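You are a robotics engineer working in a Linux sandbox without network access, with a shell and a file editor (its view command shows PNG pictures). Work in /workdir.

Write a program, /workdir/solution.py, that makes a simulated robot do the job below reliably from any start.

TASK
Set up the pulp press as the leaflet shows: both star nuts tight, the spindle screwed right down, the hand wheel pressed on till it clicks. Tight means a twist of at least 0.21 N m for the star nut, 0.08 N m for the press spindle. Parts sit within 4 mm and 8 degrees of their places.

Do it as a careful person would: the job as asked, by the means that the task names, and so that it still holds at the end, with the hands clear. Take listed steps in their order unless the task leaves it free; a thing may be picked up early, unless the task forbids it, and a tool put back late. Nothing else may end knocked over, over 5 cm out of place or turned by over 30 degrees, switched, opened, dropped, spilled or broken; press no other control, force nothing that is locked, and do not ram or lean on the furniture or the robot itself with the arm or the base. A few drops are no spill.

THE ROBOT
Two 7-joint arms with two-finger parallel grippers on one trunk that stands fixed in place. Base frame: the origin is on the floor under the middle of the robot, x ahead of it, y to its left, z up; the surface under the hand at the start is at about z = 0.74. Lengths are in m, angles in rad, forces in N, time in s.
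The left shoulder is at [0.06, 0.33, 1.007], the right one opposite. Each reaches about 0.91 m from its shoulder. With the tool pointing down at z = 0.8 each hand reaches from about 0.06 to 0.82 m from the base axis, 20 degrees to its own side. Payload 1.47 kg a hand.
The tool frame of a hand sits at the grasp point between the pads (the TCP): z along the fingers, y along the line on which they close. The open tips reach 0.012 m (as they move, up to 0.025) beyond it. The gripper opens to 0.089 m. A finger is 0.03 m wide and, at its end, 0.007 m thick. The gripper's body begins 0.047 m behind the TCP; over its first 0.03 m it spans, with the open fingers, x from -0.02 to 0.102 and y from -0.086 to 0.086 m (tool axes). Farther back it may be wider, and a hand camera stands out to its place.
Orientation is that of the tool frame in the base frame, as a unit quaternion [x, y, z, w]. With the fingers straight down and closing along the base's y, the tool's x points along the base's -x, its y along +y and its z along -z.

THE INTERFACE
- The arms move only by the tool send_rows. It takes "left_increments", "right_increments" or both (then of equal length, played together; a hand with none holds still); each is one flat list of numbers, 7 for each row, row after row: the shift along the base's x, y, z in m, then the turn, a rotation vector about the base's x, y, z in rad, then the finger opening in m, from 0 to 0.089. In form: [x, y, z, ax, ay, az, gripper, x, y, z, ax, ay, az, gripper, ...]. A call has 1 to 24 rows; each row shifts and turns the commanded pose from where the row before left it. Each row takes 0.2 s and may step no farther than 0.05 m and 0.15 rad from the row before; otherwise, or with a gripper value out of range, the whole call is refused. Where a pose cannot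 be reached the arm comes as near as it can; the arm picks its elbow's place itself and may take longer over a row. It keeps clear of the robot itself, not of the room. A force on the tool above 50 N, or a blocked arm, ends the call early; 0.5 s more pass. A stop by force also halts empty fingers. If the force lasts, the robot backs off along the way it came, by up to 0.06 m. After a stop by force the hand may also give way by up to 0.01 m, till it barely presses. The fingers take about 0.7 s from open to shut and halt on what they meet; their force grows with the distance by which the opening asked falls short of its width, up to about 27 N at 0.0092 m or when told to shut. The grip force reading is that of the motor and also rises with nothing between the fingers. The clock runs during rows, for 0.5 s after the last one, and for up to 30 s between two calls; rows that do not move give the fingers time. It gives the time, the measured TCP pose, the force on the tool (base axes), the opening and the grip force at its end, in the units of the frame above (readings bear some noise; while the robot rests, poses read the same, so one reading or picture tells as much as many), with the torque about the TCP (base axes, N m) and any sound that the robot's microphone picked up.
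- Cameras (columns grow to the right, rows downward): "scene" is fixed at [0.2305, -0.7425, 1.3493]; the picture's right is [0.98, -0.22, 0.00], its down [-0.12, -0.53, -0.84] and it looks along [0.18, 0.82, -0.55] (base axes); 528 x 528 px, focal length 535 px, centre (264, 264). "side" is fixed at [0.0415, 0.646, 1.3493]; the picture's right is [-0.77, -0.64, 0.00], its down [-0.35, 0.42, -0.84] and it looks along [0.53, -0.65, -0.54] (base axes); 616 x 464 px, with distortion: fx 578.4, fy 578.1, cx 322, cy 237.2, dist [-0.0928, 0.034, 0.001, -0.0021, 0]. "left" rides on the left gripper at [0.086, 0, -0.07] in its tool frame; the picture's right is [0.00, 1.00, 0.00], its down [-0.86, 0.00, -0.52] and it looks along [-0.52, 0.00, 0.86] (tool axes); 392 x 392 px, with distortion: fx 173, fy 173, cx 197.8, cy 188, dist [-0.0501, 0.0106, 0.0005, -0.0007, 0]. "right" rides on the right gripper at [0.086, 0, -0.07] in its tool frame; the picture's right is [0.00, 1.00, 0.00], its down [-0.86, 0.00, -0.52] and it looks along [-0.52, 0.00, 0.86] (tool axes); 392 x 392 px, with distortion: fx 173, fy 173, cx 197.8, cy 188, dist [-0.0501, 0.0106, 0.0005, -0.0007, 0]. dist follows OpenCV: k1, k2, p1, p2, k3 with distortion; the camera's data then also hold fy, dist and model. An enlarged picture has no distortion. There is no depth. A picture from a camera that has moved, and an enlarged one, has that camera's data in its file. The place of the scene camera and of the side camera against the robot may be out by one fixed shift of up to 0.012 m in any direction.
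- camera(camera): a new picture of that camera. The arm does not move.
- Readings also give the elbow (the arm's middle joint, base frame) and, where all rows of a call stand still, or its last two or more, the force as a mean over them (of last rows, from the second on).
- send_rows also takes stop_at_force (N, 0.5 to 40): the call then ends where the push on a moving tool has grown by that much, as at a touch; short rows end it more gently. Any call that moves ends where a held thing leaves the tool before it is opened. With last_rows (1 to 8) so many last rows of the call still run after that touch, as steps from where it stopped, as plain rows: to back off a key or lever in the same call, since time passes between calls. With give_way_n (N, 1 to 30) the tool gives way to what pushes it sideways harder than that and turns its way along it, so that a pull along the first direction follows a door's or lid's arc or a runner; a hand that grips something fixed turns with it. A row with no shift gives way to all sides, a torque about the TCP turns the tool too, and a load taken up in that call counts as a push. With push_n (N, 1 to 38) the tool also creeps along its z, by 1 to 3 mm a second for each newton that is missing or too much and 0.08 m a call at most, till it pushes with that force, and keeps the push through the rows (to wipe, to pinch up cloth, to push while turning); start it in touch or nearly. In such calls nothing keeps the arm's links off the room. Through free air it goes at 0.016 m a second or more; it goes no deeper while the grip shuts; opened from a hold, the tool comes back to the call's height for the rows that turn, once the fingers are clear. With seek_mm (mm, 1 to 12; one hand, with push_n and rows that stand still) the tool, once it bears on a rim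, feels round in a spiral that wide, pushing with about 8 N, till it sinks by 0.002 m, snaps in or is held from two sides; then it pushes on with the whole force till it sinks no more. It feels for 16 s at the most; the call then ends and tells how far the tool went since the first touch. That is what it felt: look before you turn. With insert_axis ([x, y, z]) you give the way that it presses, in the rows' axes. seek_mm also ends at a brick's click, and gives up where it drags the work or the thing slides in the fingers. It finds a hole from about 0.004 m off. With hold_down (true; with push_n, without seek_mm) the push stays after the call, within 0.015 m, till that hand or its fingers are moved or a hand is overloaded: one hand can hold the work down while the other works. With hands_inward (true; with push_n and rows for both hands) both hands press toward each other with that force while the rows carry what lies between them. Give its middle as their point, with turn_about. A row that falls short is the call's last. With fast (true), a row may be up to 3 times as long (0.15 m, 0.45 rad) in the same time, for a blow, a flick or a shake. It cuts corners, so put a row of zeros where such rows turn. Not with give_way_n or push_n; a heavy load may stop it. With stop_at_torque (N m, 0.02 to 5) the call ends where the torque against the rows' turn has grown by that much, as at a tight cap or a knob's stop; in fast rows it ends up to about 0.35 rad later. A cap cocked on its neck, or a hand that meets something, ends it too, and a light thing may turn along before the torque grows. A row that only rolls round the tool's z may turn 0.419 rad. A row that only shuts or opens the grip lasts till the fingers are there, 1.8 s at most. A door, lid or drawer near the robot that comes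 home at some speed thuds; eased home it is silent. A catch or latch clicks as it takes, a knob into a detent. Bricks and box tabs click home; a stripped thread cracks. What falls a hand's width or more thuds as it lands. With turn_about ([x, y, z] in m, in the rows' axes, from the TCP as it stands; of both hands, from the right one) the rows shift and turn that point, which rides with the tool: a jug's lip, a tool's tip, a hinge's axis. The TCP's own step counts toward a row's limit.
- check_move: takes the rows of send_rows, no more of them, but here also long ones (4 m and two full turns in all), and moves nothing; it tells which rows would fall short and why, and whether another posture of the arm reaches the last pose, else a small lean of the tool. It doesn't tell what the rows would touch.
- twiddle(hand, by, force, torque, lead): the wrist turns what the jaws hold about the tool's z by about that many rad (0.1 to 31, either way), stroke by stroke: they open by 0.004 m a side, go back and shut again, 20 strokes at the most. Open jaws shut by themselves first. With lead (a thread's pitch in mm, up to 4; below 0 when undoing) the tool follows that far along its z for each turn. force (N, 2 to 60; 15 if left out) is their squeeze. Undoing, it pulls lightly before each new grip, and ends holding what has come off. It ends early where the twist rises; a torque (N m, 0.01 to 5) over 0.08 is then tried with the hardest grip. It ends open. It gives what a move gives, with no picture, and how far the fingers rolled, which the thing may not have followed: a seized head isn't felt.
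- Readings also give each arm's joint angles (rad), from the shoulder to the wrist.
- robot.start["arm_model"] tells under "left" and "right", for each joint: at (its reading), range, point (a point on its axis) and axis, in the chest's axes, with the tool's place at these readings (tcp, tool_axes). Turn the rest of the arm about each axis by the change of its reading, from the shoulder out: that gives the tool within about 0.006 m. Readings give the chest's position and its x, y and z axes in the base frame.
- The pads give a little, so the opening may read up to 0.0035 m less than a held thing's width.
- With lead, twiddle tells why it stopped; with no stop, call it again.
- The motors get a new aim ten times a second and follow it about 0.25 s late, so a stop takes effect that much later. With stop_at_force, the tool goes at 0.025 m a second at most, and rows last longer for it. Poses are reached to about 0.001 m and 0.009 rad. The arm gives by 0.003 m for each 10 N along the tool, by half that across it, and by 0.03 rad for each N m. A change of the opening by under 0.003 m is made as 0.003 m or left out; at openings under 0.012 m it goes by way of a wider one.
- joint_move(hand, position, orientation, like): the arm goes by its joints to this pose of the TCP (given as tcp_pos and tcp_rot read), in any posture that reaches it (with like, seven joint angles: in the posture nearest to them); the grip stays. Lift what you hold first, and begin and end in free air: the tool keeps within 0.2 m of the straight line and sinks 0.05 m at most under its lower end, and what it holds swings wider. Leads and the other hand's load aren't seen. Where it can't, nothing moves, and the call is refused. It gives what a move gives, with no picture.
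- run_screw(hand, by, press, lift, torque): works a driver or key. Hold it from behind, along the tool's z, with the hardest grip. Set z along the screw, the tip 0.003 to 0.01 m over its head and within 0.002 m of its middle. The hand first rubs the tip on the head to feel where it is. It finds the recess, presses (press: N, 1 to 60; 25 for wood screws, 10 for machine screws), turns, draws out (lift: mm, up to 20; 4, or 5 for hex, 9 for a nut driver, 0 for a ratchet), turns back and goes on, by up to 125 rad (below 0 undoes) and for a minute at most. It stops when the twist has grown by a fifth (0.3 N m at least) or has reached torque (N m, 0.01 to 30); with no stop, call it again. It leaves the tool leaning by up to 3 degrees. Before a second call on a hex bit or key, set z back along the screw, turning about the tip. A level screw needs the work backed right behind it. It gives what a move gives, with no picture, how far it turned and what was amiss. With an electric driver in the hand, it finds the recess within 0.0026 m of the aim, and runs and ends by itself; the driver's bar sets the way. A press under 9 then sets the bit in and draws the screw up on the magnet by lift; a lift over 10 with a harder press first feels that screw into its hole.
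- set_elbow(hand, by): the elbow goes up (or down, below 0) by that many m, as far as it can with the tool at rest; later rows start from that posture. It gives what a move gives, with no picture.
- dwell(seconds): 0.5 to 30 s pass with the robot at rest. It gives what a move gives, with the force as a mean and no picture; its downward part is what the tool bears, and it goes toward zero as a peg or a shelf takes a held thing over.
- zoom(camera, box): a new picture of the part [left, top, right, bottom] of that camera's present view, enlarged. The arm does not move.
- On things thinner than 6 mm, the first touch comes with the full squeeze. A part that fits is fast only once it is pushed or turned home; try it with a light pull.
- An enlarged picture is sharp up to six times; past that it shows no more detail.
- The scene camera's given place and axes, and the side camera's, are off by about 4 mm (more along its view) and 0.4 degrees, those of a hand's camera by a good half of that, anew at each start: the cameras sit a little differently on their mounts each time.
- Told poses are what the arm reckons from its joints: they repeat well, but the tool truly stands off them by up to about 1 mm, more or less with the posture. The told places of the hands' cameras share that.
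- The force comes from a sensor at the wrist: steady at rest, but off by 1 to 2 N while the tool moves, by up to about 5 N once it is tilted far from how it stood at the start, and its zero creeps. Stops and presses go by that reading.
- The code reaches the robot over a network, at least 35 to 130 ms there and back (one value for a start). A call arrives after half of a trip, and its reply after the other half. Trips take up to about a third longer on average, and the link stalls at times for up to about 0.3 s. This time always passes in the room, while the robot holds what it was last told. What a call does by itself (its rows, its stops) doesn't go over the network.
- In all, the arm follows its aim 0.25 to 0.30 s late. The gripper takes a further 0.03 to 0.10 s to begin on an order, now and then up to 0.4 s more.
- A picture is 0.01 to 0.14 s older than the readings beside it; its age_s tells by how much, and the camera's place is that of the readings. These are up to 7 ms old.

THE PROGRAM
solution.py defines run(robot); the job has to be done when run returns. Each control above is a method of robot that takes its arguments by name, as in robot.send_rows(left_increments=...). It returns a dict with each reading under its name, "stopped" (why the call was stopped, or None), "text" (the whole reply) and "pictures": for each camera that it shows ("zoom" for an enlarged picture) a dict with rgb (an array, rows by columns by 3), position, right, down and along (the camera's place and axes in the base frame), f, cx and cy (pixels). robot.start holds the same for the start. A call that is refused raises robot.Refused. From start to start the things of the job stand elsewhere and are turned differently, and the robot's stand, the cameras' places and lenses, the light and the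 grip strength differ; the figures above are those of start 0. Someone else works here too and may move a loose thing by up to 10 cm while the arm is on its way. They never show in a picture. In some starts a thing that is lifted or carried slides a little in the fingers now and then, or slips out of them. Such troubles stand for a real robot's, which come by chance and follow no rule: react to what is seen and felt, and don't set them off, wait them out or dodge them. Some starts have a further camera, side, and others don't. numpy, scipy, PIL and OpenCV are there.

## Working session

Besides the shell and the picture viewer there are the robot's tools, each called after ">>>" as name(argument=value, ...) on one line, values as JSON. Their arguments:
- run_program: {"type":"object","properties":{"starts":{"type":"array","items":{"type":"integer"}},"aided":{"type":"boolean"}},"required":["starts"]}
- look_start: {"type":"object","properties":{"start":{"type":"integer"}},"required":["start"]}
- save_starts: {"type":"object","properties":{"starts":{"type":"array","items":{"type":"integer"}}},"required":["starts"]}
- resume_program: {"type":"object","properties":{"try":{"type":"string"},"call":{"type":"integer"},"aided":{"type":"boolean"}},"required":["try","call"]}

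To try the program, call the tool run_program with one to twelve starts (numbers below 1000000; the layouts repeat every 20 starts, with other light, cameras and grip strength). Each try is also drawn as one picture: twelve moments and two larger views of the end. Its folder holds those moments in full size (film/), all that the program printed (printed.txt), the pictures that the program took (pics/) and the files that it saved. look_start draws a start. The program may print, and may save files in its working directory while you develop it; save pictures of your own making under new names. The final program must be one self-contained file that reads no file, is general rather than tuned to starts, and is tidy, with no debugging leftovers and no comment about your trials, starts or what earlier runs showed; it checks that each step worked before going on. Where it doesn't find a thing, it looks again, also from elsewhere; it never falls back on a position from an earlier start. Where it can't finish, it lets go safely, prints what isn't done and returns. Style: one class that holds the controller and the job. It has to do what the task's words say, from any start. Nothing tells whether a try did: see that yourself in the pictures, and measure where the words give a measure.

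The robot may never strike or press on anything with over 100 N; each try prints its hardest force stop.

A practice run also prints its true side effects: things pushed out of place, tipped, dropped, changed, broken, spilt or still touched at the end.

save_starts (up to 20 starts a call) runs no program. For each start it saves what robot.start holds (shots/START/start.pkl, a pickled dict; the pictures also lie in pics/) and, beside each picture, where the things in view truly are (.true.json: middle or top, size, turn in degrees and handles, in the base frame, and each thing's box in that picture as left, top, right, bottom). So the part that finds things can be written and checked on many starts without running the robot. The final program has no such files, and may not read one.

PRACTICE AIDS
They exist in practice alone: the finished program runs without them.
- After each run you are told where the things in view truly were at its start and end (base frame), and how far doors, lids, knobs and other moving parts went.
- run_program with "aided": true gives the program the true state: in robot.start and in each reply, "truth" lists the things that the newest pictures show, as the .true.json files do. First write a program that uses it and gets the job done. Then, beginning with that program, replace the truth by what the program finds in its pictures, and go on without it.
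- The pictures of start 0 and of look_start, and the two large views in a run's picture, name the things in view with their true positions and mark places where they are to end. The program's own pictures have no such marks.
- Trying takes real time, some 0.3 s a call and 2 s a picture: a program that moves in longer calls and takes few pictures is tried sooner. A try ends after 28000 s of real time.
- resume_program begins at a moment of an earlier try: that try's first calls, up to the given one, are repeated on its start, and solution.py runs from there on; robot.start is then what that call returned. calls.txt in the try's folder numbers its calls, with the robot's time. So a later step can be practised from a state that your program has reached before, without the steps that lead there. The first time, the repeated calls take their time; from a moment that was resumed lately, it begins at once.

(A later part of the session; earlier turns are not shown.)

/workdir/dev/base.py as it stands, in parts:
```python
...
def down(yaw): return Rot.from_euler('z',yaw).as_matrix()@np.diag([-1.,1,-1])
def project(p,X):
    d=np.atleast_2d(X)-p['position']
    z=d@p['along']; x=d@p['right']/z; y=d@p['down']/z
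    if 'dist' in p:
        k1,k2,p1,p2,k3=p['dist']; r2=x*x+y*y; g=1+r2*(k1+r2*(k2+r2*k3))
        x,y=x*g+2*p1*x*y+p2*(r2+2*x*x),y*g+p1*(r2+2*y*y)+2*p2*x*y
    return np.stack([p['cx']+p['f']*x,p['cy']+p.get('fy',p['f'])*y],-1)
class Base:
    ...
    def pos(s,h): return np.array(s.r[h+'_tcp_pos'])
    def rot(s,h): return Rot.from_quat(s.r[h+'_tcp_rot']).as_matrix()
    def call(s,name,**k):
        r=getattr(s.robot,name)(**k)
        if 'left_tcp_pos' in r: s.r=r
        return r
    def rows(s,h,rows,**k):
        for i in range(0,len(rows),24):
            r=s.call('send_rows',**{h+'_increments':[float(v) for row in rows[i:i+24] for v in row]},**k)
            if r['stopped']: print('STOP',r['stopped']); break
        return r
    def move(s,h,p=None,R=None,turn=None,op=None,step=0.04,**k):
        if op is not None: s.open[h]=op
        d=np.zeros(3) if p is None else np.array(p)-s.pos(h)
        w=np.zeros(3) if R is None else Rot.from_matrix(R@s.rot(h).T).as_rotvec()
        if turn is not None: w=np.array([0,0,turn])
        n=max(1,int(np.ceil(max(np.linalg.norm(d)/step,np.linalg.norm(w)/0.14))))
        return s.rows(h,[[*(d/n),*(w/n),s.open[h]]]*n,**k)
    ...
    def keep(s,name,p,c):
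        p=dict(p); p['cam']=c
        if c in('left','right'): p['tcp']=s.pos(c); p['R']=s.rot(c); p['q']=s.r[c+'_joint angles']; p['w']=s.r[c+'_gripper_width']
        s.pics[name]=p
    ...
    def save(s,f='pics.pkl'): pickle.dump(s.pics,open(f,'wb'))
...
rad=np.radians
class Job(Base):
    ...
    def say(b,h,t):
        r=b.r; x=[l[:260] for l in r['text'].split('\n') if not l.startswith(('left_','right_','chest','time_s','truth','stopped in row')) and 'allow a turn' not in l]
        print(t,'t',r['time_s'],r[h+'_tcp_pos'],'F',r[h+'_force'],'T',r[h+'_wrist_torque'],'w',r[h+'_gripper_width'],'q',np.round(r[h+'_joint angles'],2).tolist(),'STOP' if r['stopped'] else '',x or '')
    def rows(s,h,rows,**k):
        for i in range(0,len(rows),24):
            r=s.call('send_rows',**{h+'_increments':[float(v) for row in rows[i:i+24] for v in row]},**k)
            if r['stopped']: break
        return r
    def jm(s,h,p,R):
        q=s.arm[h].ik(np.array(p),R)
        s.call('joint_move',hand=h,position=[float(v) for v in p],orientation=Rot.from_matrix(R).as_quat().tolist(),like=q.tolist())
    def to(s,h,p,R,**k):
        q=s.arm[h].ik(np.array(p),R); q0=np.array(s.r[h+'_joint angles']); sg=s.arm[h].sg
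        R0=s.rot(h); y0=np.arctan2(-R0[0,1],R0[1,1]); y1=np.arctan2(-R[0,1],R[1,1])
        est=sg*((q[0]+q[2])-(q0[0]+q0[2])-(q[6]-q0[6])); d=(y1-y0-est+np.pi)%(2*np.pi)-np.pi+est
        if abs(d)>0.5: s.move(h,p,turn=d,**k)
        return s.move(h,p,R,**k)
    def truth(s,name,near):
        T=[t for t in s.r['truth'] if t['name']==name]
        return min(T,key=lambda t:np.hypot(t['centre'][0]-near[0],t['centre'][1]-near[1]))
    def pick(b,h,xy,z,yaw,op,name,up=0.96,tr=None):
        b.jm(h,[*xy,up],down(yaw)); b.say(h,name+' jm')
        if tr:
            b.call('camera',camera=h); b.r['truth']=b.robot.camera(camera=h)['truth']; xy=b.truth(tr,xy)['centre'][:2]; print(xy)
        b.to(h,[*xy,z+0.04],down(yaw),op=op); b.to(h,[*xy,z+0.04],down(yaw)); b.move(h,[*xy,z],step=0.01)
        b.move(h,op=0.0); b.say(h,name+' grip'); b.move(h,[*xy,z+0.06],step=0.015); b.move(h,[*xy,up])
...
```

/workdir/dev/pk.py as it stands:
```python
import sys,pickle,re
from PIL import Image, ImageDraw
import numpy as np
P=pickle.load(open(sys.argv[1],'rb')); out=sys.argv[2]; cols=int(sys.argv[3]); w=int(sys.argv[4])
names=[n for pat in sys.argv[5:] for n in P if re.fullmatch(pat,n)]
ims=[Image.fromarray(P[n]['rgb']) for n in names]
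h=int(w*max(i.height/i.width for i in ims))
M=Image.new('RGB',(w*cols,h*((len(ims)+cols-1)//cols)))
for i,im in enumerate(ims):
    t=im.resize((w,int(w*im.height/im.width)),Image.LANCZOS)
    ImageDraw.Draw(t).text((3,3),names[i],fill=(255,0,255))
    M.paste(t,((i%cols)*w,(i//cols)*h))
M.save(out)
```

View /workdir/runs/008_start0/film.png

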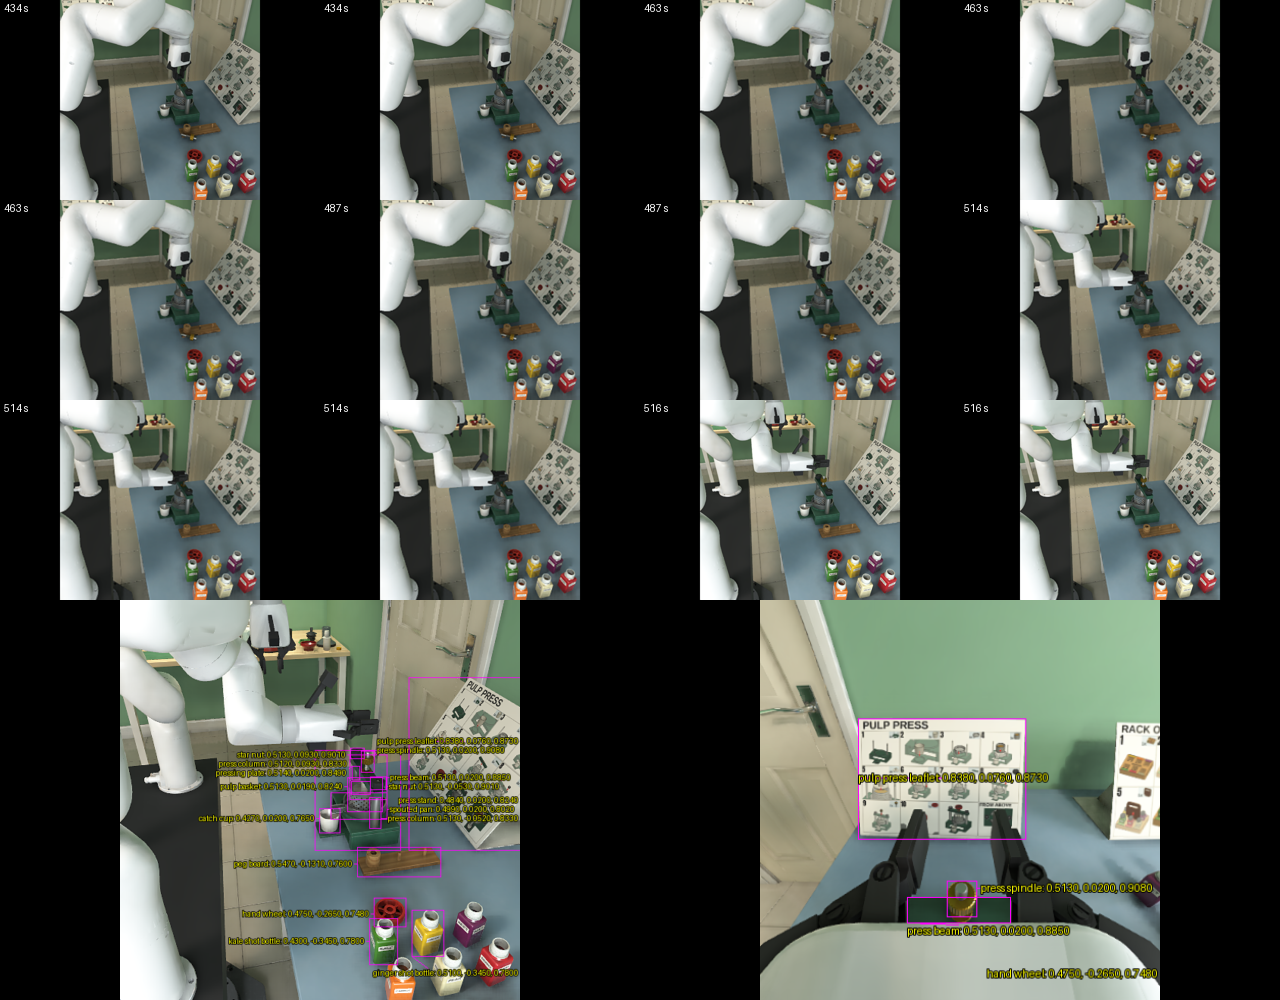

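```bash
cd /workdir; cat dev/base.py > solution.py; cat >> solution.py <<'E'
def run(robot):
    b=Job(robot); h='right'
    S=np.array([0.513,0.020]); sy=rad(-89.7); ex=np.array([np.cos(sy),np.sin(sy)]); ey=np.array([-ex[1],ex[0]])
    b.call('dwell',seconds=0.5); b.open[h]=0.045
    def zoom(c,X,r,name):
        p=robot.camera(camera=c)['pictures'][c]; uv=project(p,np.array(X)+r*np.vstack([p['right'],-p['right'],p['down'],-p['down']]))
        m=(uv.min(0)+uv.max(0))/2; hw=max((uv.max(0)-uv.min(0)).max()/2,33)
        b.keep(name,robot.zoom(camera=c,box=[float(v) for v in(*(m-hw),*(m+hw))])['pictures']['zoom'],c)
    def tr(n,at):
        b.r['truth']=robot.camera(camera='side')['truth']
        try: t=b.truth(n,at); print('   truth',n,t['centre'],t['yaw'],t['tilt'])
        except Exception: print('   no truth',n)
    def tq(n=10):
        T=[]
        for k in range(n):
            r=robot.camera(camera=h) if 0 else b.call('dwell',seconds=0.5); T.append(r[h+'_wrist_torque']+r[h+'_force'])
        T=np.array(T); print('   Tz',T[:,2].tolist(),'mean',T.mean(0).round(3).tolist())
    b.move(h,b.pos(h)+[-0.03,0,0.04]); b.jm(h,[*S,1.03],down(rad(-90))); b.say(h,'above')
    R=down(rad(-90))
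    b.to(h,[*S,0.99],R); zoom(h,[*S,0.92],0.04,'sp0'); b.to(h,[*S,0.942],R,step=0.01); b.to(h,[*S,0.942],R)
    for k in range(8):
        r=b.call('twiddle',hand=h,by=6.28,force=15,torque=0.12,lead=2.5); b.say(h,'tw'); tr('press spindle',S); tr('pressing plate',S)
        if r['stopped']: break
    zoom('side',[*S,0.89],0.06,'side0')
    b.move(h,op=0); tq(5)
    for k in range(8):
        b.rows(h,[[0,0,-0.00004,0,0,-0.1,0]]); tq(4); tr('press spindle',S)
        if abs(b.r[h+'_wrist_torque'][2])>0.25: break
    b.move(h,op=0.045); b.move(h,[*S,1.0]); zoom(h,[*S,0.92],0.04,'sp1'); zoom('side',[*S,0.89],0.06,'side1')
    b.pick(h,[0.475,-0.265],0.7645,rad(-90),0.075,'wheel',up=1.0); zoom(h,b.pos(h)-[0,0,0.015],0.05,'held')
    b.to(h,[*S,1.0],R); b.to(h,[*S,0.965],R); b.to(h,[*S,0.965],R); zoom(h,b.pos(h)-[0,0,0.015],0.05,'over')
    for F in(6,12,18,24,30):
        b.move(h,b.pos(h)-[0,0,0.03],stop_at_force=7 if F==6 else F,step=0.002); b.say(h,'press %d'%F); tr('hand wheel',S); tr('press spindle',S)
        if 'click' in b.r['text']: break
        b.move(h,b.pos(h)+[0,0,0.002])
    print(b.r['text'][:2500])
    b.move(h,op=0.075); b.move(h,[*S,1.0]);tr('hand wheel',S); zoom(h,[*S,0.92],0.04,'wh1'); zoom('side',[*S,0.89],0.06,'side2')
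    b.save()
E
```

```text
(no output)
```

>>> resume_program(try="008_start0", call=214, aided=true)

```text
start 0: the program ran to its end; ended at 753 s after 93 calls; force stops 0; side effects: none; picture: runs/009_start0/film.png
truly, at the start (base frame, m): press stand middle [0.484, 0.02, 0.824], turned -90.0 degrees; catch cup middle [0.387, 0.249, 0.76], turned -96.0 degrees; spouted pan middle [0.645, 0.209, 0.752], turned -96.0 degrees; pulp basket middle [0.501, 0.242, 0.77], turned -85.0 degrees; pressing plate middle [0.361, 0.164, 0.755], turned -86.0 degrees; press column middle [0.61, -0.128, 0.793], turned -90.0 degrees; press column middle [0.55, -0.128, 0.793], turned -90.0 degrees; press beam middle [0.347, -0.065, 0.749], turned 92.0 degrees; star nut middle [0.425, -0.11, 0.749], turned 92.0 degrees; star nut middle [0.353, -0.228, 0.749], turned -113.0 degrees; press spindle middle [0.486, -0.166, 0.755], turned -119.0 degrees; hand wheel middle [0.475, -0.265, 0.748], turned 28.0 degrees; kale shot bottle middle [0.43, -0.345, 0.78], turned -95.0 degrees; peg board middle [0.55, -0.128, 0.76], turned -90.0 degrees; ginger shot bottle middle [0.51, -0.345, 0.78], turned -85.0 degrees; beet shot bottle middle [0.59, -0.345, 0.78], turned -75.0 degrees
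truly, at the end (base frame, m): press stand middle [0.484, 0.02, 0.824], turned -90.0 degrees; catch cup middle [0.427, 0.02, 0.765], turned -116.0 degrees; spouted pan middle [0.499, 0.02, 0.802], turned -89.0 degrees; pulp basket middle [0.513, 0.019, 0.824], turned -85.0 degrees; pressing plate middle [0.514, 0.02, 0.849], turned -86.0 degrees; press column middle [0.512, 0.093, 0.833], turned -90.0 degrees; press column middle [0.513, -0.052, 0.833], turned -90.0 degrees; press beam middle [0.513, 0.02, 0.885], turned 90.0 degrees; star nut middle [0.513, -0.053, 0.901], turned 72.0 degrees; star nut middle [0.513, 0.093, 0.901], turned -50.0 degrees; press spindle middle [0.513, 0.02, 0.898], turned -134.0 degrees; hand wheel middle [0.513, 0.02, 0.927], turned 23.0 degrees; peg board middle [0.547, -0.131, 0.76], turned -90.0 degrees; pulp press leaflet middle [0.838, 0.076, 0.873], turned -92.0 degrees; ginger shot bottle middle [0.51, -0.345, 0.78], turned -85.0 degrees; beet shot bottle middle [0.59, -0.345, 0.78], turned -75.0 degrees
[-0.085, -0.015, 0.332, 0.25, 0.65, -0.075]
   truth press spindle [0.513, 0.02, 0.898] -135.0 0
wheel jm t 714.3 [0.4743, -0.2654, 0.9995] F [0.0, 0.6, 0.0] T [-0.06, 0.0, -0.01] w 0.045 q [0.22, -0.19, -0.06, 2.15, -0.01, 1.18, -1.41]  
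wheel grip t 720.2 [0.4755, -0.2652, 0.7645] F [0.0, 0.4, 0.1] T [-0.03, -0.01, -0.01] w 0.0577 q [0.2, 0.23, -0.04, 2.44, 0.03, 0.48, -1.44]  
press 6 t 731.7 [0.5136, 0.0195, 0.9449] F [-0.1, 0.4, 0.7] T [-0.04, 0.0, -0.01] w 0.0577 q [0.47, 0.37, 0.22, 1.64, -0.09, 1.14, -0.86] STOP 
   truth hand wheel [0.513, 0.02, 0.928] 28.0 0
   truth press spindle [0.513, 0.02, 0.898] -134.0 0
press 12 t 734.7 [0.5135, 0.0195, 0.9451] F [-0.4, -0.1, 1.2] T [0.01, 0.01, -0.01] w 0.0577 q [0.47, 0.37, 0.22, 1.64, -0.09, 1.14, -0.86] STOP 
   truth hand wheel [0.513, 0.02, 0.928] 28.0 0
   truth press spindle [0.513, 0.02, 0.898] -134.0 0
press 18 t 738.1 [0.5137, 0.0195, 0.945] F [-0.3, -0.3, 0.4] T [0.01, 0.02, -0.01] w 0.0577 q [0.47, 0.37, 0.22, 1.64, -0.09, 1.14, -0.86] STOP 
   truth hand wheel [0.513, 0.02, 0.928] 28.0 0
   truth press spindle [0.513, 0.02, 0.898] -134.0 0
press 24 t 742.8 [0.5131, 0.022, 0.936] F [1.1, 2.7, 0.4] T [-0.02, 0.04, -0.02] w 0.0567 q [0.47, 0.37, 0.23, 1.66, -0.09, 1.11, -0.86] STOP ['heard: snap']
   truth hand wheel [0.513, 0.02, 0.927] 24.0 0
   truth press spindle [0.513, 0.02, 0.898] -134.0 0
press 30 t 747.7 [0.5132, 0.0226, 0.9262] F [-8.5, -3.1, 26.6] T [-0.16, 0.15, 0.03] w 0.0564 q [0.47, 0.38, 0.23, 1.68, -0.09, 1.08, -0.85]  
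   truth hand wheel [0.513, 0.02, 0.927] 23.0 0
   truth press spindle [0.513, 0.02, 0.898] -134.0 0
time_s: 748.8
left_tcp_pos: [0.3491, 0.38, 1.0503]
left_tcp_rot: [-0.706, 0.708, -0.002, 0.001]
left_force: [0.4, -0.6, 0.2]
left_wrist_torque: [0.11, 0.08, 0.02]
left_gripper_width: 0.0344
left_finger_force: 0.0
left_joint angles: [-0.161, -0.641, -0.009, 2.367, -0.003, 1.412, -1.74]
left_elbow: [-0.0709, 0.3091, 1.2729]
right_tcp_pos: [0.5132, 0.0227, 0.9259]
right_tcp_rot: [0.708, 0.706, 0.008, -0.001]
right_force: [-7.6, -2.5, 24.0]
right_wrist_torque: [-0.12, 0.1, 0.03]
right_gripper_width: 0.0564
right_finger_force: 24.2
right_joint angles: [0.466, 0.382, 0.229, 1.676, -0.093, 1.08, -0.848]
right_elbow: [0.195, -0.2488, 1.2602]
right joints allow a turn about the tool's z of: [4.538, -2.618]
chest position: [-0.0005, -0.0002, 1.0069]
chest axes: [[1.0, 0.0, 0.0006], [0.0, 1.0, 0.0001], [-0.0006, -0.0001, 1.0]]
   truth hand wheel [0.513, 0.02, 0.927] 23.0 0
```

```bash
cd /workdir; head -60 runs/009_start0/printed.txt | cut -c1-330; python3 dev/pk.py runs/009_start0/pics.pkl dev/a.png 4 330 . 
```

```text
above t 523.1 [0.5127, 0.0204, 1.0302] F [-0.4, 0.3, -0.3] T [-0.03, -0.07, -0.01] w 0.045 q [0.62, 0.33, 0.04, 1.43, -0.01, 1.38, -0.9]  
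tw t 546.5 [0.5137, 0.0187, 0.9399] F [0.0, 0.3, -0.2] T [-0.03, -0.01, -0.01] w 0.0418 q [0.82, 0.38, -0.2, 1.63, 0.08, 1.15, 2.16]  ['fingers rolled: 6.283', 'strokes: 3']
   truth press spindle [0.513, 0.02, 0.906] -134.0 0
   truth pressing plate [0.514, 0.02, 0.849] -86.0 0
tw t 573.6 [0.5136, 0.0203, 0.9382] F [0.4, 0.4, -0.1] T [-0.03, 0.06, -0.01] w 0.0418 q [0.76, 0.38, -0.12, 1.63, 0.05, 1.14, 2.18]  ['fingers rolled: 6.283', 'strokes: 3']
   truth press spindle [0.513, 0.02, 0.905] -134.0 0
   truth pressing plate [0.514, 0.02, 0.849] -86.0 0
tw t 600.7 [0.5132, 0.0194, 0.9365] F [-0.2, 0.3, 0.1] T [-0.02, -0.04, -0.02] w 0.0418 q [0.72, 0.38, -0.08, 1.64, 0.04, 1.14, 2.19]  ['fingers rolled: 6.283', 'strokes: 3']
   truth press spindle [0.513, 0.02, 0.903] -134.0 0
   truth pressing plate [0.514, 0.02, 0.849] -86.0 0
tw t 627.9 [0.5128, 0.0195, 0.9354] F [-0.2, 0.2, -0.3] T [0.0, -0.04, -0.01] w 0.0418 q [0.7, 0.37, -0.05, 1.65, 0.03, 1.13, 2.2]  ['fingers rolled: 6.283', 'strokes: 3']
   truth press spindle [0.513, 0.02, 0.901] -135.0 0
   truth pressing plate [0.514, 0.02, 0.849] -86.0 0
tw t 654.4 [0.5134, 0.0193, 0.9335] F [0.0, 0.1, -0.3] T [0.02, 0.01, -0.01] w 0.0418 q [0.68, 0.37, -0.04, 1.66, 0.04, 1.11, 2.2]  ['fingers rolled: 6.283', 'strokes: 3']
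   truth press spindle [0.513, 0.02, 0.9] -135.0 0
   truth pressing plate [0.514, 0.02, 0.849] -86.0 0
tw t 688.6 [0.5131, 0.019, 0.9326] F [-0.2, 0.3, -0.1] T [-0.01, -0.04, -0.01] w 0.0415 q [0.55, 0.36, 0.12, 1.67, -0.03, 1.1, 1.1] STOP ['fingers rolled: 5.445', 'strokes: 4', 'stopped: the twist at the wrist rose to the torque asked for']
   truth press spindle [0.513, 0.02, 0.898] -130.0 0
   truth pressing plate [0.514, 0.02, 0.849] -86.0 0
   Tz [0.01, 0.01, 0.01, 0.0, 0.0] mean [-0.01, -0.042, 0.006, -0.26, 0.4, 0.12]
   Tz [0.16, 0.13, 0.13, 0.13] mean [0.015, 0.05, 0.138, 0.175, 0.025, -0.025]
   truth press spindle [0.513, 0.02, 0.898] -134.0 0
   Tz [0.35, 0.29, 0.36, 0.33] mean [-0.085, -0.015, 0.332, 0.25, 0.65, -0.075]
   truth press spindle [0.513, 0.02, 0.898] -135.0 0
wheel jm t 714.3 [0.4743, -0.2654, 0.9995] F [0.0, 0.6, 0.0] T [-0.06, 0.0, -0.01] w 0.045 q [0.22, -0.19, -0.06, 2.15, -0.01, 1.18, -1.41]  
wheel grip t 720.2 [0.4755, -0.2652, 0.7645] F [0.0, 0.4, 0.1] T [-0.03, -0.01, -0.01] w 0.0577 q [0.2, 0.23, -0.04, 2.44, 0.03, 0.48, -1.44]  
press 6 t 731.7 [0.5136, 0.0195, 0.9449] F [-0.1, 0.4, 0.7] T [-0.04, 0.0, -0.01] w 0.0577 q [0.47, 0.37, 0.22, 1.64, -0.09, 1.14, -0.86] STOP 
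   truth hand wheel [0.513, 0.02, 0.928] 28.0 0
   truth press spindle [0.513, 0.02, 0.898] -134.0 0
press 12 t 734.7 [0.5135, 0.0195, 0.9451] F [-0.4, -0.1, 1.2] T [0.01, 0.01, -0.01] w 0.0577 q [0.47, 0.37, 0.22, 1.64, -0.09, 1.14, -0.86] STOP 
   truth hand wheel [0.513, 0.02, 0.928] 28.0 0
   truth press spindle [0.513, 0.02, 0.898] -134.0 0
press 18 t 738.1 [0.5137, 0.0195, 0.945] F [-0.3, -0.3, 0.4] T [0.01, 0.02, -0.01] w 0.0577 q [0.47, 0.37, 0.22, 1.64, -0.09, 1.14, -0.86] STOP 
   truth hand wheel [0.513, 0.02, 0.928] 28.0 0
   truth press spindle [0.513, 0.02, 0.898] -134.0 0
press 24 t 742.8 [0.5131, 0.022, 0.936] F [1.1, 2.7, 0.4] T [-0.02, 0.04, -0.02] w 0.0567 q [0.47, 0.37, 0.23, 1.66, -0.09, 1.11, -0.86] STOP ['heard: snap']
   truth hand wheel [0.513, 0.02, 0.927] 24.0 0
   truth press spindle [0.513, 0.02, 0.898] -134.0 0
press 30 t 747.7 [0.5132, 0.0226, 0.9262] F [-8.5, -3.1, 26.6] T [-0.16, 0.15, 0.03] w 0.0564 q [0.47, 0.38, 0.23, 1.68, -0.09, 1.08, -0.85]  
   truth hand wheel [0.513, 0.02, 0.927] 23.0 0
   truth press spindle [0.513, 0.02, 0.898] -134.0 0
time_s: 748.8
left_tcp_pos: [0.3491, 0.38, 1.0503]
left_tcp_rot: [-0.706, 0.708, -0.002, 0.001]
left_force: [0.4, -0.6, 0.2]
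left_wrist_torque: [0.11, 0.08, 0.02]
left_gripper_width: 0.0344
left_finger_force: 0.0
left_joint angles: [-0.161, -0.641, -0.009, 2.367, -0.003, 1.412, -1.74]
left_elbow: [-0.0709, 0.3091, 1.2729]
right_tcp_pos: [0.5132, 0.0227, 0.9259]
right_tcp_rot: [0.708, 0.706, 0.008, -0.001]
right_force: [-7.6, -2.5, 24.0]
right_wrist_torque: [-0.12, 0.1, 0.03]
right_gripper_width: 0.0564
right_finger_force: 24.2
right_joint angles: [0.466, 0.382, 0.229, 1.676, -0.093, 1.08, -0.848]
right_elbow: [0.195, -0.2488, 1.2602]
right joints allow a turn about the tool's z of: [4.538, -2.618]
chest position: [-0.0005, -0.0002, 1.0069]Traceback (most recent call last):
  File "/workdir/dev/pk.py", line 7, in <module>
    h=int(w*max(i.height/i.width for i in ims))
            ~~~^^^^^^^^^^^^^^^^^^^^^^^^^^^^^^^
ValueError: max() iterable argument is empty
```

View /workdir/dev/a.png

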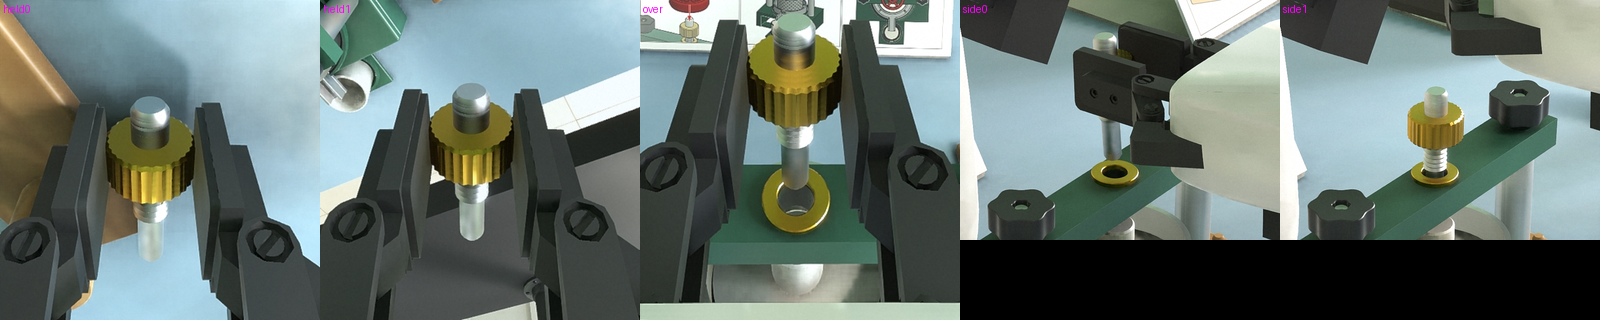

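```bash
cd /workdir
python3 dev/pk.py runs/009_start0/pics.pkl dev/a.png 4 360 '.*'
```

```text
(no output)
```

View /workdir/dev/a.png

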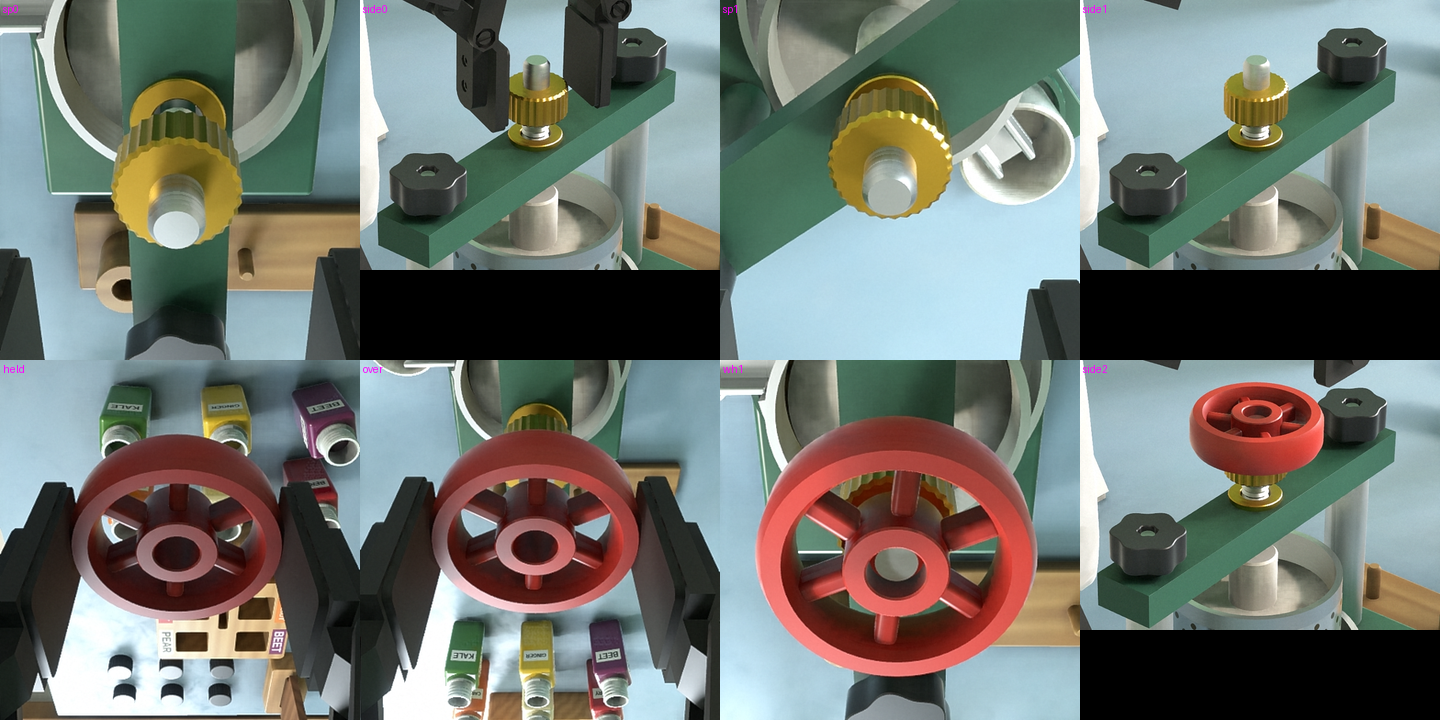

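```bash
cd /workdir; tail -2 runs/009_start0/calls.txt; cat dev/base.py > solution.py; cat >> solution.py <<'E'
def run(robot):
    b=Job(robot); h='right'
    S=np.array([0.513,0.020]); sy=rad(-89.7); ex=np.array([np.cos(sy),np.sin(sy)]); ey=np.array([-ex[1],ex[0]])
    b.call('dwell',seconds=0.5); b.open[h]=0.075
    def tr(n,at,p=True):
        b.r['truth']=robot.camera(camera='side')['truth']
        try: t=b.truth(n,at); print('   truth',n,t['centre'],t['yaw'],t['tilt'])
        except Exception: print('   no truth',n)
    def tq(n=10):
        T=[]
        for k in range(n):
            r=b.call('dwell',seconds=0.5); T.append(r[h+'_wrist_torque']+r[h+'_force'])
        T=np.array(T); R=b.rot(h); print('yaw %.1f'%np.degrees(np.arctan2(-R[0,1],R[1,1])),'Tz',T[:,2].tolist(),'mean',T.mean(0).round(2).tolist(),'sd',T.std(0).round(2).tolist(),b.r[h+'_gripper_width'],end=''); return T[:,2].mean()
    R=down(rad(-90))
    b.to(h,[*S,0.975],R,op=0.0); b.move(h,op=0.0); b.to(h,[*S,0.965],R)
    b.call('send_rows',right_increments=[0,0,0,0,0,0,0]*14,push_n=38); b.say(h,'push'); tr('hand wheel',S)
    b.call('send_rows',right_increments=[0,0,0,0,0,0,0]*14,push_n=38); b.say(h,'push'); tr('hand wheel',S)
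    b.move(h,[*S,1.0])
    for N in(S+0.073*ex,S-0.073*ex):
        R=down(rad(0)); b.jm(h,[*N,1.0],R); b.to(h,[*N,0.96],R,op=0.045); b.to(h,[*N,0.921],R,step=0.01);b.to(h,[*N,0.921],R)
        tq(3); print(); b.move(h,op=0); tq(8); tr('star nut',N)
        for k in range(14):
            r=b.rows(h,[[0,0,0,0,0,-0.06,0]]); print([l for l in r['text'].split('\n') if 'heard' in l] or '',end='')
            m=tq(8); tr('star nut',N)
            if m>0.9: break
        b.move(h,op=0.045); tr('star nut',N); b.move(h,[*N,1.0])
E
```

```text
306 752.5 s camera
307 752.6 s zoom
```

>>> resume_program(try="009_start0", call=307, aided=true)

```text
start 0: the program ran to its end; ended at 1093 s after 329 calls; force stops 0; side effects: none; picture: runs/010_start0/film.png
truly, at the start (base frame, m): press stand middle [0.484, 0.02, 0.824], turned -90.0 degrees; catch cup middle [0.387, 0.249, 0.76], turned -96.0 degrees; spouted pan middle [0.645, 0.209, 0.752], turned -96.0 degrees; pulp basket middle [0.501, 0.242, 0.77], turned -85.0 degrees; pressing plate middle [0.361, 0.164, 0.755], turned -86.0 degrees; press column middle [0.61, -0.128, 0.793], turned -90.0 degrees; press column middle [0.55, -0.128, 0.793], turned -90.0 degrees; press beam middle [0.347, -0.065, 0.749], turned 92.0 degrees; star nut middle [0.425, -0.11, 0.749], turned 92.0 degrees; star nut middle [0.353, -0.228, 0.749], turned -113.0 degrees; press spindle middle [0.486, -0.166, 0.755], turned -119.0 degrees; hand wheel middle [0.475, -0.265, 0.748], turned 28.0 degrees; kale shot bottle middle [0.43, -0.345, 0.78], turned -95.0 degrees; peg board middle [0.55, -0.128, 0.76], turned -90.0 degrees; ginger shot bottle middle [0.51, -0.345, 0.78], turned -85.0 degrees; beet shot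 bottle middle [0.59, -0.345, 0.78], turned -75.0 degrees
truly, at the end (base frame, m): press stand middle [0.484, 0.02, 0.824], turned -90.0 degrees; catch cup middle [0.427, 0.02, 0.765], turned -116.0 degrees; spouted pan middle [0.499, 0.02, 0.802], turned -89.0 degrees; pulp basket middle [0.513, 0.019, 0.824], turned -86.0 degrees; pressing plate middle [0.514, 0.019, 0.849], turned -86.0 degrees; press column middle [0.513, 0.093, 0.833], turned -90.0 degrees; press column middle [0.513, -0.053, 0.833], turned -90.0 degrees; press beam middle [0.513, 0.02, 0.885], turned 90.0 degrees; star nut middle [0.513, -0.053, 0.901], turned 59.0 degrees; star nut middle [0.513, 0.093, 0.901], turned -59.0 degrees; press spindle middle [0.513, 0.02, 0.898], turned -135.0 degrees; hand wheel middle [0.513, 0.02, 0.927], turned 23.0 degrees; peg board middle [0.547, -0.131, 0.76], turned -90.0 degrees; pulp press leaflet middle [0.838, 0.076, 0.873], turned -92.0 degrees
ruth star nut [0.513, 0.093, 0.901] -50.0 0
yaw -10.3 Tz [0.0, -0.16, -0.13, -0.06, 0.02, -0.2, -0.13, -0.03] mean [0.04, 0.06, -0.09, -0.6, 0.32, -1.45] sd [0.29, 0.07, 0.07, 0.65, 0.84, 0.84] 0.0316   truth star nut [0.513, 0.093, 0.901] -50.0 0
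yaw -13.9 Tz [0.15, 0.01, -0.21, -0.04, 0.05, -0.06, -0.14, -0.18] mean [-0.03, -0.0, -0.05, -0.41, 1.16, -1.93] sd [0.25, 0.07, 0.11, 0.75, 0.89, 0.93] 0.0316   truth star nut [0.513, 0.093, 0.901] -50.0 0
yaw -17.2 Tz [-0.07, -0.02, -0.1, -0.26, -0.03, 0.12, -0.24, -0.26] mean [0.02, 0.1, -0.11, -0.18, 0.7, -1.99] sd [0.37, 0.12, 0.13, 0.7, 1.12, 1.38] 0.0313   truth star nut [0.513, 0.093, 0.901] -49.0 0
yaw -20.6 Tz [0.25, 0.09, -0.05, 0.05, 0.0, -0.13, 0.12, 0.11] mean [0.02, 0.04, 0.05, -2.5, 0.91, -1.89] sd [0.3, 0.2, 0.11, 1.53, 1.4, 1.68] 0.0307   truth star nut [0.513, 0.093, 0.901] -50.0 0
yaw -23.7 Tz [0.11, 0.14, 0.0, 0.12, 0.01, 0.06, 0.12, 0.04] mean [-0.08, 0.02, 0.08, 0.25, 1.1, -2.24] sd [0.32, 0.24, 0.05, 1.06, 1.38, 1.63] 0.0307   truth star nut [0.513, 0.093, 0.901] -52.0 0
yaw -27.1 Tz [0.22, 0.09, 0.16, 0.11, 0.06, 0.09, 0.13, 0.18] mean [-0.01, 0.01, 0.13, 0.21, 0.82, -2.12] sd [0.29, 0.27, 0.05, 0.96, 1.13, 1.2] 0.0313   truth star nut [0.513, 0.093, 0.901] -55.0 0
yaw -30.6 Tz [0.28, 0.18, 0.13, 0.16, 0.17, 0.16, 0.1, 0.15] mean [0.02, 0.05, 0.17, -0.29, 0.23, -1.84] sd [0.29, 0.3, 0.05, 1.27, 1.4, 1.5] 0.0313   truth star nut [0.513, 0.093, 0.901] -57.0 0
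yaw -34.1 Tz [0.21, 0.14, 0.13, 0.11, 0.16, 0.11, 0.13, 0.12] mean [0.01, -0.03, 0.14, -0.36, 0.69, -1.64] sd [0.18, 0.19, 0.03, 0.93, 0.97, 1.11] 0.0316   truth star nut [0.513, 0.093, 0.901] -58.0 0
yaw -37.8 Tz [0.21, 0.12, 0.11, 0.09, 0.08, 0.09, 0.06, 0.09] mean [0.02, 0.04, 0.11, -0.8, 1.04, -1.48] sd [0.24, 0.24, 0.04, 0.59, 0.64, 0.41] 0.0316   truth star nut [0.513, 0.093, 0.901] -59.0 0
yaw -41.0 Tz [0.16, 0.16, 0.05, 0.05, 0.07, 0.03, 0.02, 0.04] mean [-0.03, 0.06, 0.07, 0.02, -0.08, -1.75] sd [0.19, 0.2, 0.05, 0.97, 1.04, 1.11] 0.0319   truth star nut [0.513, 0.093, 0.901] -59.0 0
yaw -44.7 Tz [0.1, 0.08, 0.05, 0.01, 0.01, 0.01, -0.01, -0.02] mean [0.02, 0.04, 0.03, -0.59, 0.68, -1.84] sd [0.2, 0.18, 0.04, 0.98, 0.93, 1.08] 0.0319   truth star nut [0.513, 0.093, 0.901] -59.0 0
yaw -48.0 Tz [0.19, 0.09, 0.03, -0.04, -0.04, -0.06, -0.08, -0.07] mean [-0.07, 0.06, 0.0, 0.25, 0.39, -1.72] sd [0.21, 0.19, 0.09, 0.94, 0.84, 1.1] 0.0316   truth star nut [0.513, 0.093, 0.901] -59.0 0
   truth star nut [0.513, 0.093, 0.901] -59.0 0
```

```bash
cd /workdir; head -32 runs/010_start0/printed.txt | cut -c1-260
```

```text
push t 760.3 [0.5138, 0.0206, 0.9598] F [-14.4, -11.6, 37.8] T [-0.43, 0.35, -0.01] w 0.0 q [0.46, 0.36, 0.24, 1.62, -0.09, 1.17, -0.85]  
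   truth hand wheel [0.513, 0.02, 0.927] 23.0 0
push t 763.9 [0.5139, 0.0207, 0.9598] F [-14.3, -11.6, 37.7] T [-0.41, 0.36, -0.01] w 0.0 q [0.46, 0.36, 0.24, 1.62, -0.09, 1.17, -0.85]  
   truth hand wheel [0.513, 0.02, 0.927] 23.0 0
yaw 0.1 Tz [-0.01, -0.01, -0.01] mean [-0.05, -0.02, -0.01, -0.13, 0.57, -0.03] sd [0.01, 0.0, 0.0, 0.05, 0.12, 0.12] 0.0453
yaw 0.2 Tz [-0.04, 0.15, -0.18, 0.07, 0.02, 0.06, 0.08, 0.03] mean [-0.05, -0.01, 0.02, 0.01, 0.66, 0.23] sd [0.13, 0.07, 0.09, 0.18, 0.12, 0.12] 0.0319   truth star nut [0.513, -0.053, 0.901] 72.0 0
yaw -3.4 Tz [0.16, 0.07, 0.08, 0.08, 0.12, 0.01, -0.12, -0.04] mean [-0.08, -0.07, 0.05, -0.22, 0.26, 0.22] sd [0.14, 0.06, 0.08, 0.22, 0.17, 0.13] 0.0319   truth star nut [0.513, -0.053, 0.901] 72.0 0
yaw -6.7 Tz [0.02, 0.25, 0.0, 0.15, -0.13, 0.17, -0.05, -0.11] mean [-0.0, 0.02, 0.04, -0.22, 0.34, 0.34] sd [0.12, 0.06, 0.13, 0.25, 0.19, 0.26] 0.0319   truth star nut [0.513, -0.053, 0.901] 72.0 0
yaw -10.1 Tz [-0.01, -0.04, -0.02, 0.14, -0.21, 0.06, -0.07, -0.04] mean [0.03, -0.02, -0.02, -0.28, 0.39, -0.01] sd [0.13, 0.06, 0.09, 0.16, 0.24, 0.12] 0.0316   truth star nut [0.513, -0.053, 0.901] 72.0 0
yaw -13.8 Tz [-0.06, -0.1, -0.02, -0.25, -0.15, -0.23, 0.0, 0.01] mean [0.02, -0.02, -0.1, -0.28, 0.28, 0.01] sd [0.14, 0.05, 0.09, 0.22, 0.28, 0.21] 0.0313   truth star nut [0.513, -0.053, 0.901] 72.0 0
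yaw -17.2 Tz [0.1, 0.24, 0.22, 0.0, 0.06, 0.06, 0.18, 0.08] mean [0.06, -0.0, 0.12, -0.4, 0.38, 0.64] sd [0.18, 0.1, 0.08, 0.87, 0.61, 0.47] 0.0307   truth star nut [0.513, -0.053, 0.901] 72.0 0
yaw -20.4 Tz [0.23, 0.04, 0.15, -0.14, 0.04, 0.23, 0.13, 0.17] mean [-0.12, 0.07, 0.11, -0.06, 0.31, 0.84] sd [0.28, 0.12, 0.12, 1.1, 0.81, 0.7] 0.0307   truth star nut [0.513, -0.053, 0.901] 70.0 0
yaw -23.7 Tz [0.34, 0.29, 0.04, -0.01, 0.23, -0.01, 0.24, 0.1] mean [-0.05, 0.04, 0.15, 0.19, 0.4, 0.14] sd [0.22, 0.18, 0.13, 1.43, 0.97, 0.54] 0.0313   truth star nut [0.513, -0.053, 0.901] 68.0 0
yaw -27.1 Tz [0.03, -0.02, 0.14, 0.15, 0.3, 0.0, 0.0, 0.1] mean [-0.14, 0.03, 0.09, -1.3, 0.29, -0.84] sd [0.28, 0.24, 0.1, 1.07, 0.87, 0.79] 0.0313   truth star nut [0.513, -0.053, 0.901] 65.0 0
yaw -30.3 Tz [0.41, 0.09, 0.32, 0.17, 0.02, 0.26, 0.12, 0.31] mean [0.04, -0.03, 0.21, -3.12, 1.41, -1.21] sd [0.25, 0.17, 0.12, 1.51, 0.87, 0.94] 0.0313   truth star nut [0.513, -0.053, 0.901] 63.0 0
yaw -33.9 Tz [0.3, 0.28, 0.2, 0.2, 0.15, 0.11, 0.24, 0.2] mean [-0.06, -0.03, 0.21, -1.49, 0.06, -2.51] sd [0.23, 0.28, 0.06, 1.03, 0.63, 1.12] 0.0313   truth star nut [0.513, -0.053, 0.901] 60.0 0
yaw -37.4 Tz [0.09, 0.2, 0.11, 0.13, 0.17, 0.07, 0.2, 0.06] mean [0.0, -0.06, 0.13, 0.14, 0.76, -2.74] sd [0.24, 0.26, 0.05, 0.5, 0.3, 0.84] 0.0316   truth star nut [0.513, -0.053, 0.901] 60.0 0
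yaw -40.9 Tz [0.18, 0.07, 0.21, 0.05, 0.1, 0.19, -0.01, -0.01] mean [0.05, -0.08, 0.1, -1.17, 1.8, -2.4] sd [0.18, 0.17, 0.08, 0.97, 0.59, 1.06] 0.0316   truth star nut [0.513, -0.053, 0.901] 59.0 0
yaw -44.7 Tz [0.14, 0.12, 0.11, 0.05, 0.04, 0.02, -0.05, 0.04] mean [-0.09, -0.01, 0.06, 0.14, 0.45, -1.08] sd [0.19, 0.15, 0.06, 0.9, 0.51, 0.99] 0.0319   truth star nut [0.513, -0.053, 0.901] 59.0 0
yaw -48.0 Tz [0.14, 0.06, -0.01, 0.01, 0.02, -0.06, -0.1, 0.03] mean [0.03, -0.04, 0.01, 0.44, 0.8, -0.22] sd [0.18, 0.13, 0.07, 0.96, 0.46, 0.44] 0.0319   truth star nut [0.513, -0.053, 0.901] 59.0 0
   truth star nut [0.513, -0.053, 0.901] 59.0 0
yaw -0.0 Tz [-0.01, -0.01, -0.01] mean [-0.05, 0.03, -0.01, 0.2, 0.57, -0.1] sd [0.01, 0.01, 0.0, 0.08, 0.05, 0.0] 0.045
yaw 0.1 Tz [0.14, 0.05, -0.04, 0.04, 0.05, -0.03, 0.05, 0.15] mean [-0.06, 0.04, 0.05, 0.37, 0.55, 0.16] sd [0.23, 0.07, 0.06, 0.5, 0.75, 0.17] 0.0316   truth star nut [0.513, 0.093, 0.901] -50.0 0
yaw -3.6 Tz [0.16, 0.19, 0.17, -0.03, -0.1, 0.09, 0.14, -0.02] mean [0.03, -0.03, 0.08, -0.12, 0.72, -0.21] sd [0.22, 0.09, 0.1, 0.58, 0.66, 0.11] 0.0319   truth star nut [0.513, 0.093, 0.901] -50.0 0
yaw -6.8 Tz [0.07, 0.07, -0.08, -0.11, -0.03, 0.07, -0.15, -0.02] mean [0.01, 0.02, -0.02, -0.25, 0.49, -1.12] sd [0.3, 0.08, 0.08, 0.82, 0.93, 0.83] 0.0319   truth star nut [0.513, 0.093, 0.901] -50.0 0
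yaw -10.3 Tz [0.0, -0.16, -0.13, -0.06, 0.02, -0.2, -0.13, -0.03] mean [0.04, 0.06, -0.09, -0.6, 0.32, -1.45] sd [0.29, 0.07, 0.07, 0.65, 0.84, 0.84] 0.0316   truth star nut [0.513, 0.093, 0.901] -50.0 0
yaw -13.9 Tz [0.15, 0.01, -0.21, -0.04, 0.05, -0.06, -0.14, -0.18] mean [-0.03, -0.0, -0.05, -0.41, 1.16, -1.93] sd [0.25, 0.07, 0.11, 0.75, 0.89, 0.93] 0.0316   truth star nut [0.513, 0.093, 0.901] -50.0 0
yaw -17.2 Tz [-0.07, -0.02, -0.1, -0.26, -0.03, 0.12, -0.24, -0.26] mean [0.02, 0.1, -0.11, -0.18, 0.7, -1.99] sd [0.37, 0.12, 0.13, 0.7, 1.12, 1.38] 0.0313   truth star nut [0.513, 0.093, 0.901] -49.0 0
yaw -20.6 Tz [0.25, 0.09, -0.05, 0.05, 0.0, -0.13, 0.12, 0.11] mean [0.02, 0.04, 0.05, -2.5, 0.91, -1.89] sd [0.3, 0.2, 0.11, 1.53, 1.4, 1.68] 0.0307   truth star nut [0.513, 0.093, 0.901] -50.0 0
yaw -23.7 Tz [0.11, 0.14, 0.0, 0.12, 0.01, 0.06, 0.12, 0.04] mean [-0.08, 0.02, 0.08, 0.25, 1.1, -2.24] sd [0.32, 0.24, 0.05, 1.06, 1.38, 1.63] 0.0307   truth star nut [0.513, 0.093, 0.901] -52.0 0
yaw -27.1 Tz [0.22, 0.09, 0.16, 0.11, 0.06, 0.09, 0.13, 0.18] mean [-0.01, 0.01, 0.13, 0.21, 0.82, -2.12] sd [0.29, 0.27, 0.05, 0.96, 1.13, 1.2] 0.0313   truth star nut [0.513, 0.093, 0.901] -55.0 0
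yaw -30.6 Tz [0.28, 0.18, 0.13, 0.16, 0.17, 0.16, 0.1, 0.15] mean [0.02, 0.05, 0.17, -0.29, 0.23, -1.84] sd [0.29, 0.3, 0.05, 1.27, 1.4, 1.5] 0.0313   truth star nut [0.513, 0.093, 0.901] -57.0 0
```

```bash
cd /workdir
cat dev/base.py > solution.py; cat >> solution.py <<'E'
def run(robot):
    b=Job(robot); h='right'
    S=np.array([0.513,0.020]); sy=rad(-89.7); ex=np.array([np.cos(sy),np.sin(sy)]); ey=np.array([-ex[1],ex[0]])
    b.call('dwell',seconds=0.5); b.open[h]=0.075
    def tr(n,at,p=True):
        b.r['truth']=robot.camera(camera='side')['truth']
        t=b.truth(n,at); print(' nut',t['centre'][2],t['yaw']); return t['yaw']
    def tq(n=10):
        T=[]
        for k in range(n):
            r=b.call('dwell',seconds=0.5); T.append(r[h+'_wrist_torque']+r[h+'_force'])
        T=np.array(T); R=b.rot(h); print('yaw %.1f'%np.degrees(np.arctan2(-R[0,1],R[1,1])),'Tz',T[:,2].tolist(),'mean %.2f'%T[:,2].mean(),'sd',T.std(0).round(2).tolist()[:2],b.r[h+'_gripper_width'],b.r[h+'_finger_force'],end=''); return T[:,2].mean()
    def heard(): print([l for l in b.r['text'].split('\n') if 'heard' in l] or '',end='')
    N=S+0.073*ex
    R=down(rad(-18)); b.jm(h,[*N,1.0],R); b.to(h,[*N,0.96],R,op=0.045); b.to(h,[*N,0.919],R,step=0.01);b.to(h,[*N,0.919],R)
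    b.move(h,op=0)
    for k in range(7):
        b.rows(h,[[0,0,0.00002,0,0,0.1,0]]); tq(4); tr('star nut',N)
    for k in range(16):
        b.rows(h,[[0,0,-0.00001,0,0,-0.07,0]]); heard(); tq(4); y=tr('star nut',N)
    for rep in range(2):
        b.move(h,op=0.04); y=tr('star nut',N); R=down(rad(y-90+(0 if rep==0 else 4))); b.to(h,[*N,0.919],R); b.to(h,[*N,0.919],R); b.move(h,op=0 if rep==0 else 0.029)
        for k in range(5):
            b.rows(h,[[0,0,0,0,0,-0.05,b.open[h]]]); heard(); tq(4); tr('star nut',N)
    b.move(h,op=0.04)
    for t in(0.5,1.0):
        b.call('twiddle',hand=h,by=1.0,force=60,torque=t,lead=1.25); b.say(h,'tw'); tr('star nut',N)
E
```

```text
(no output)
```

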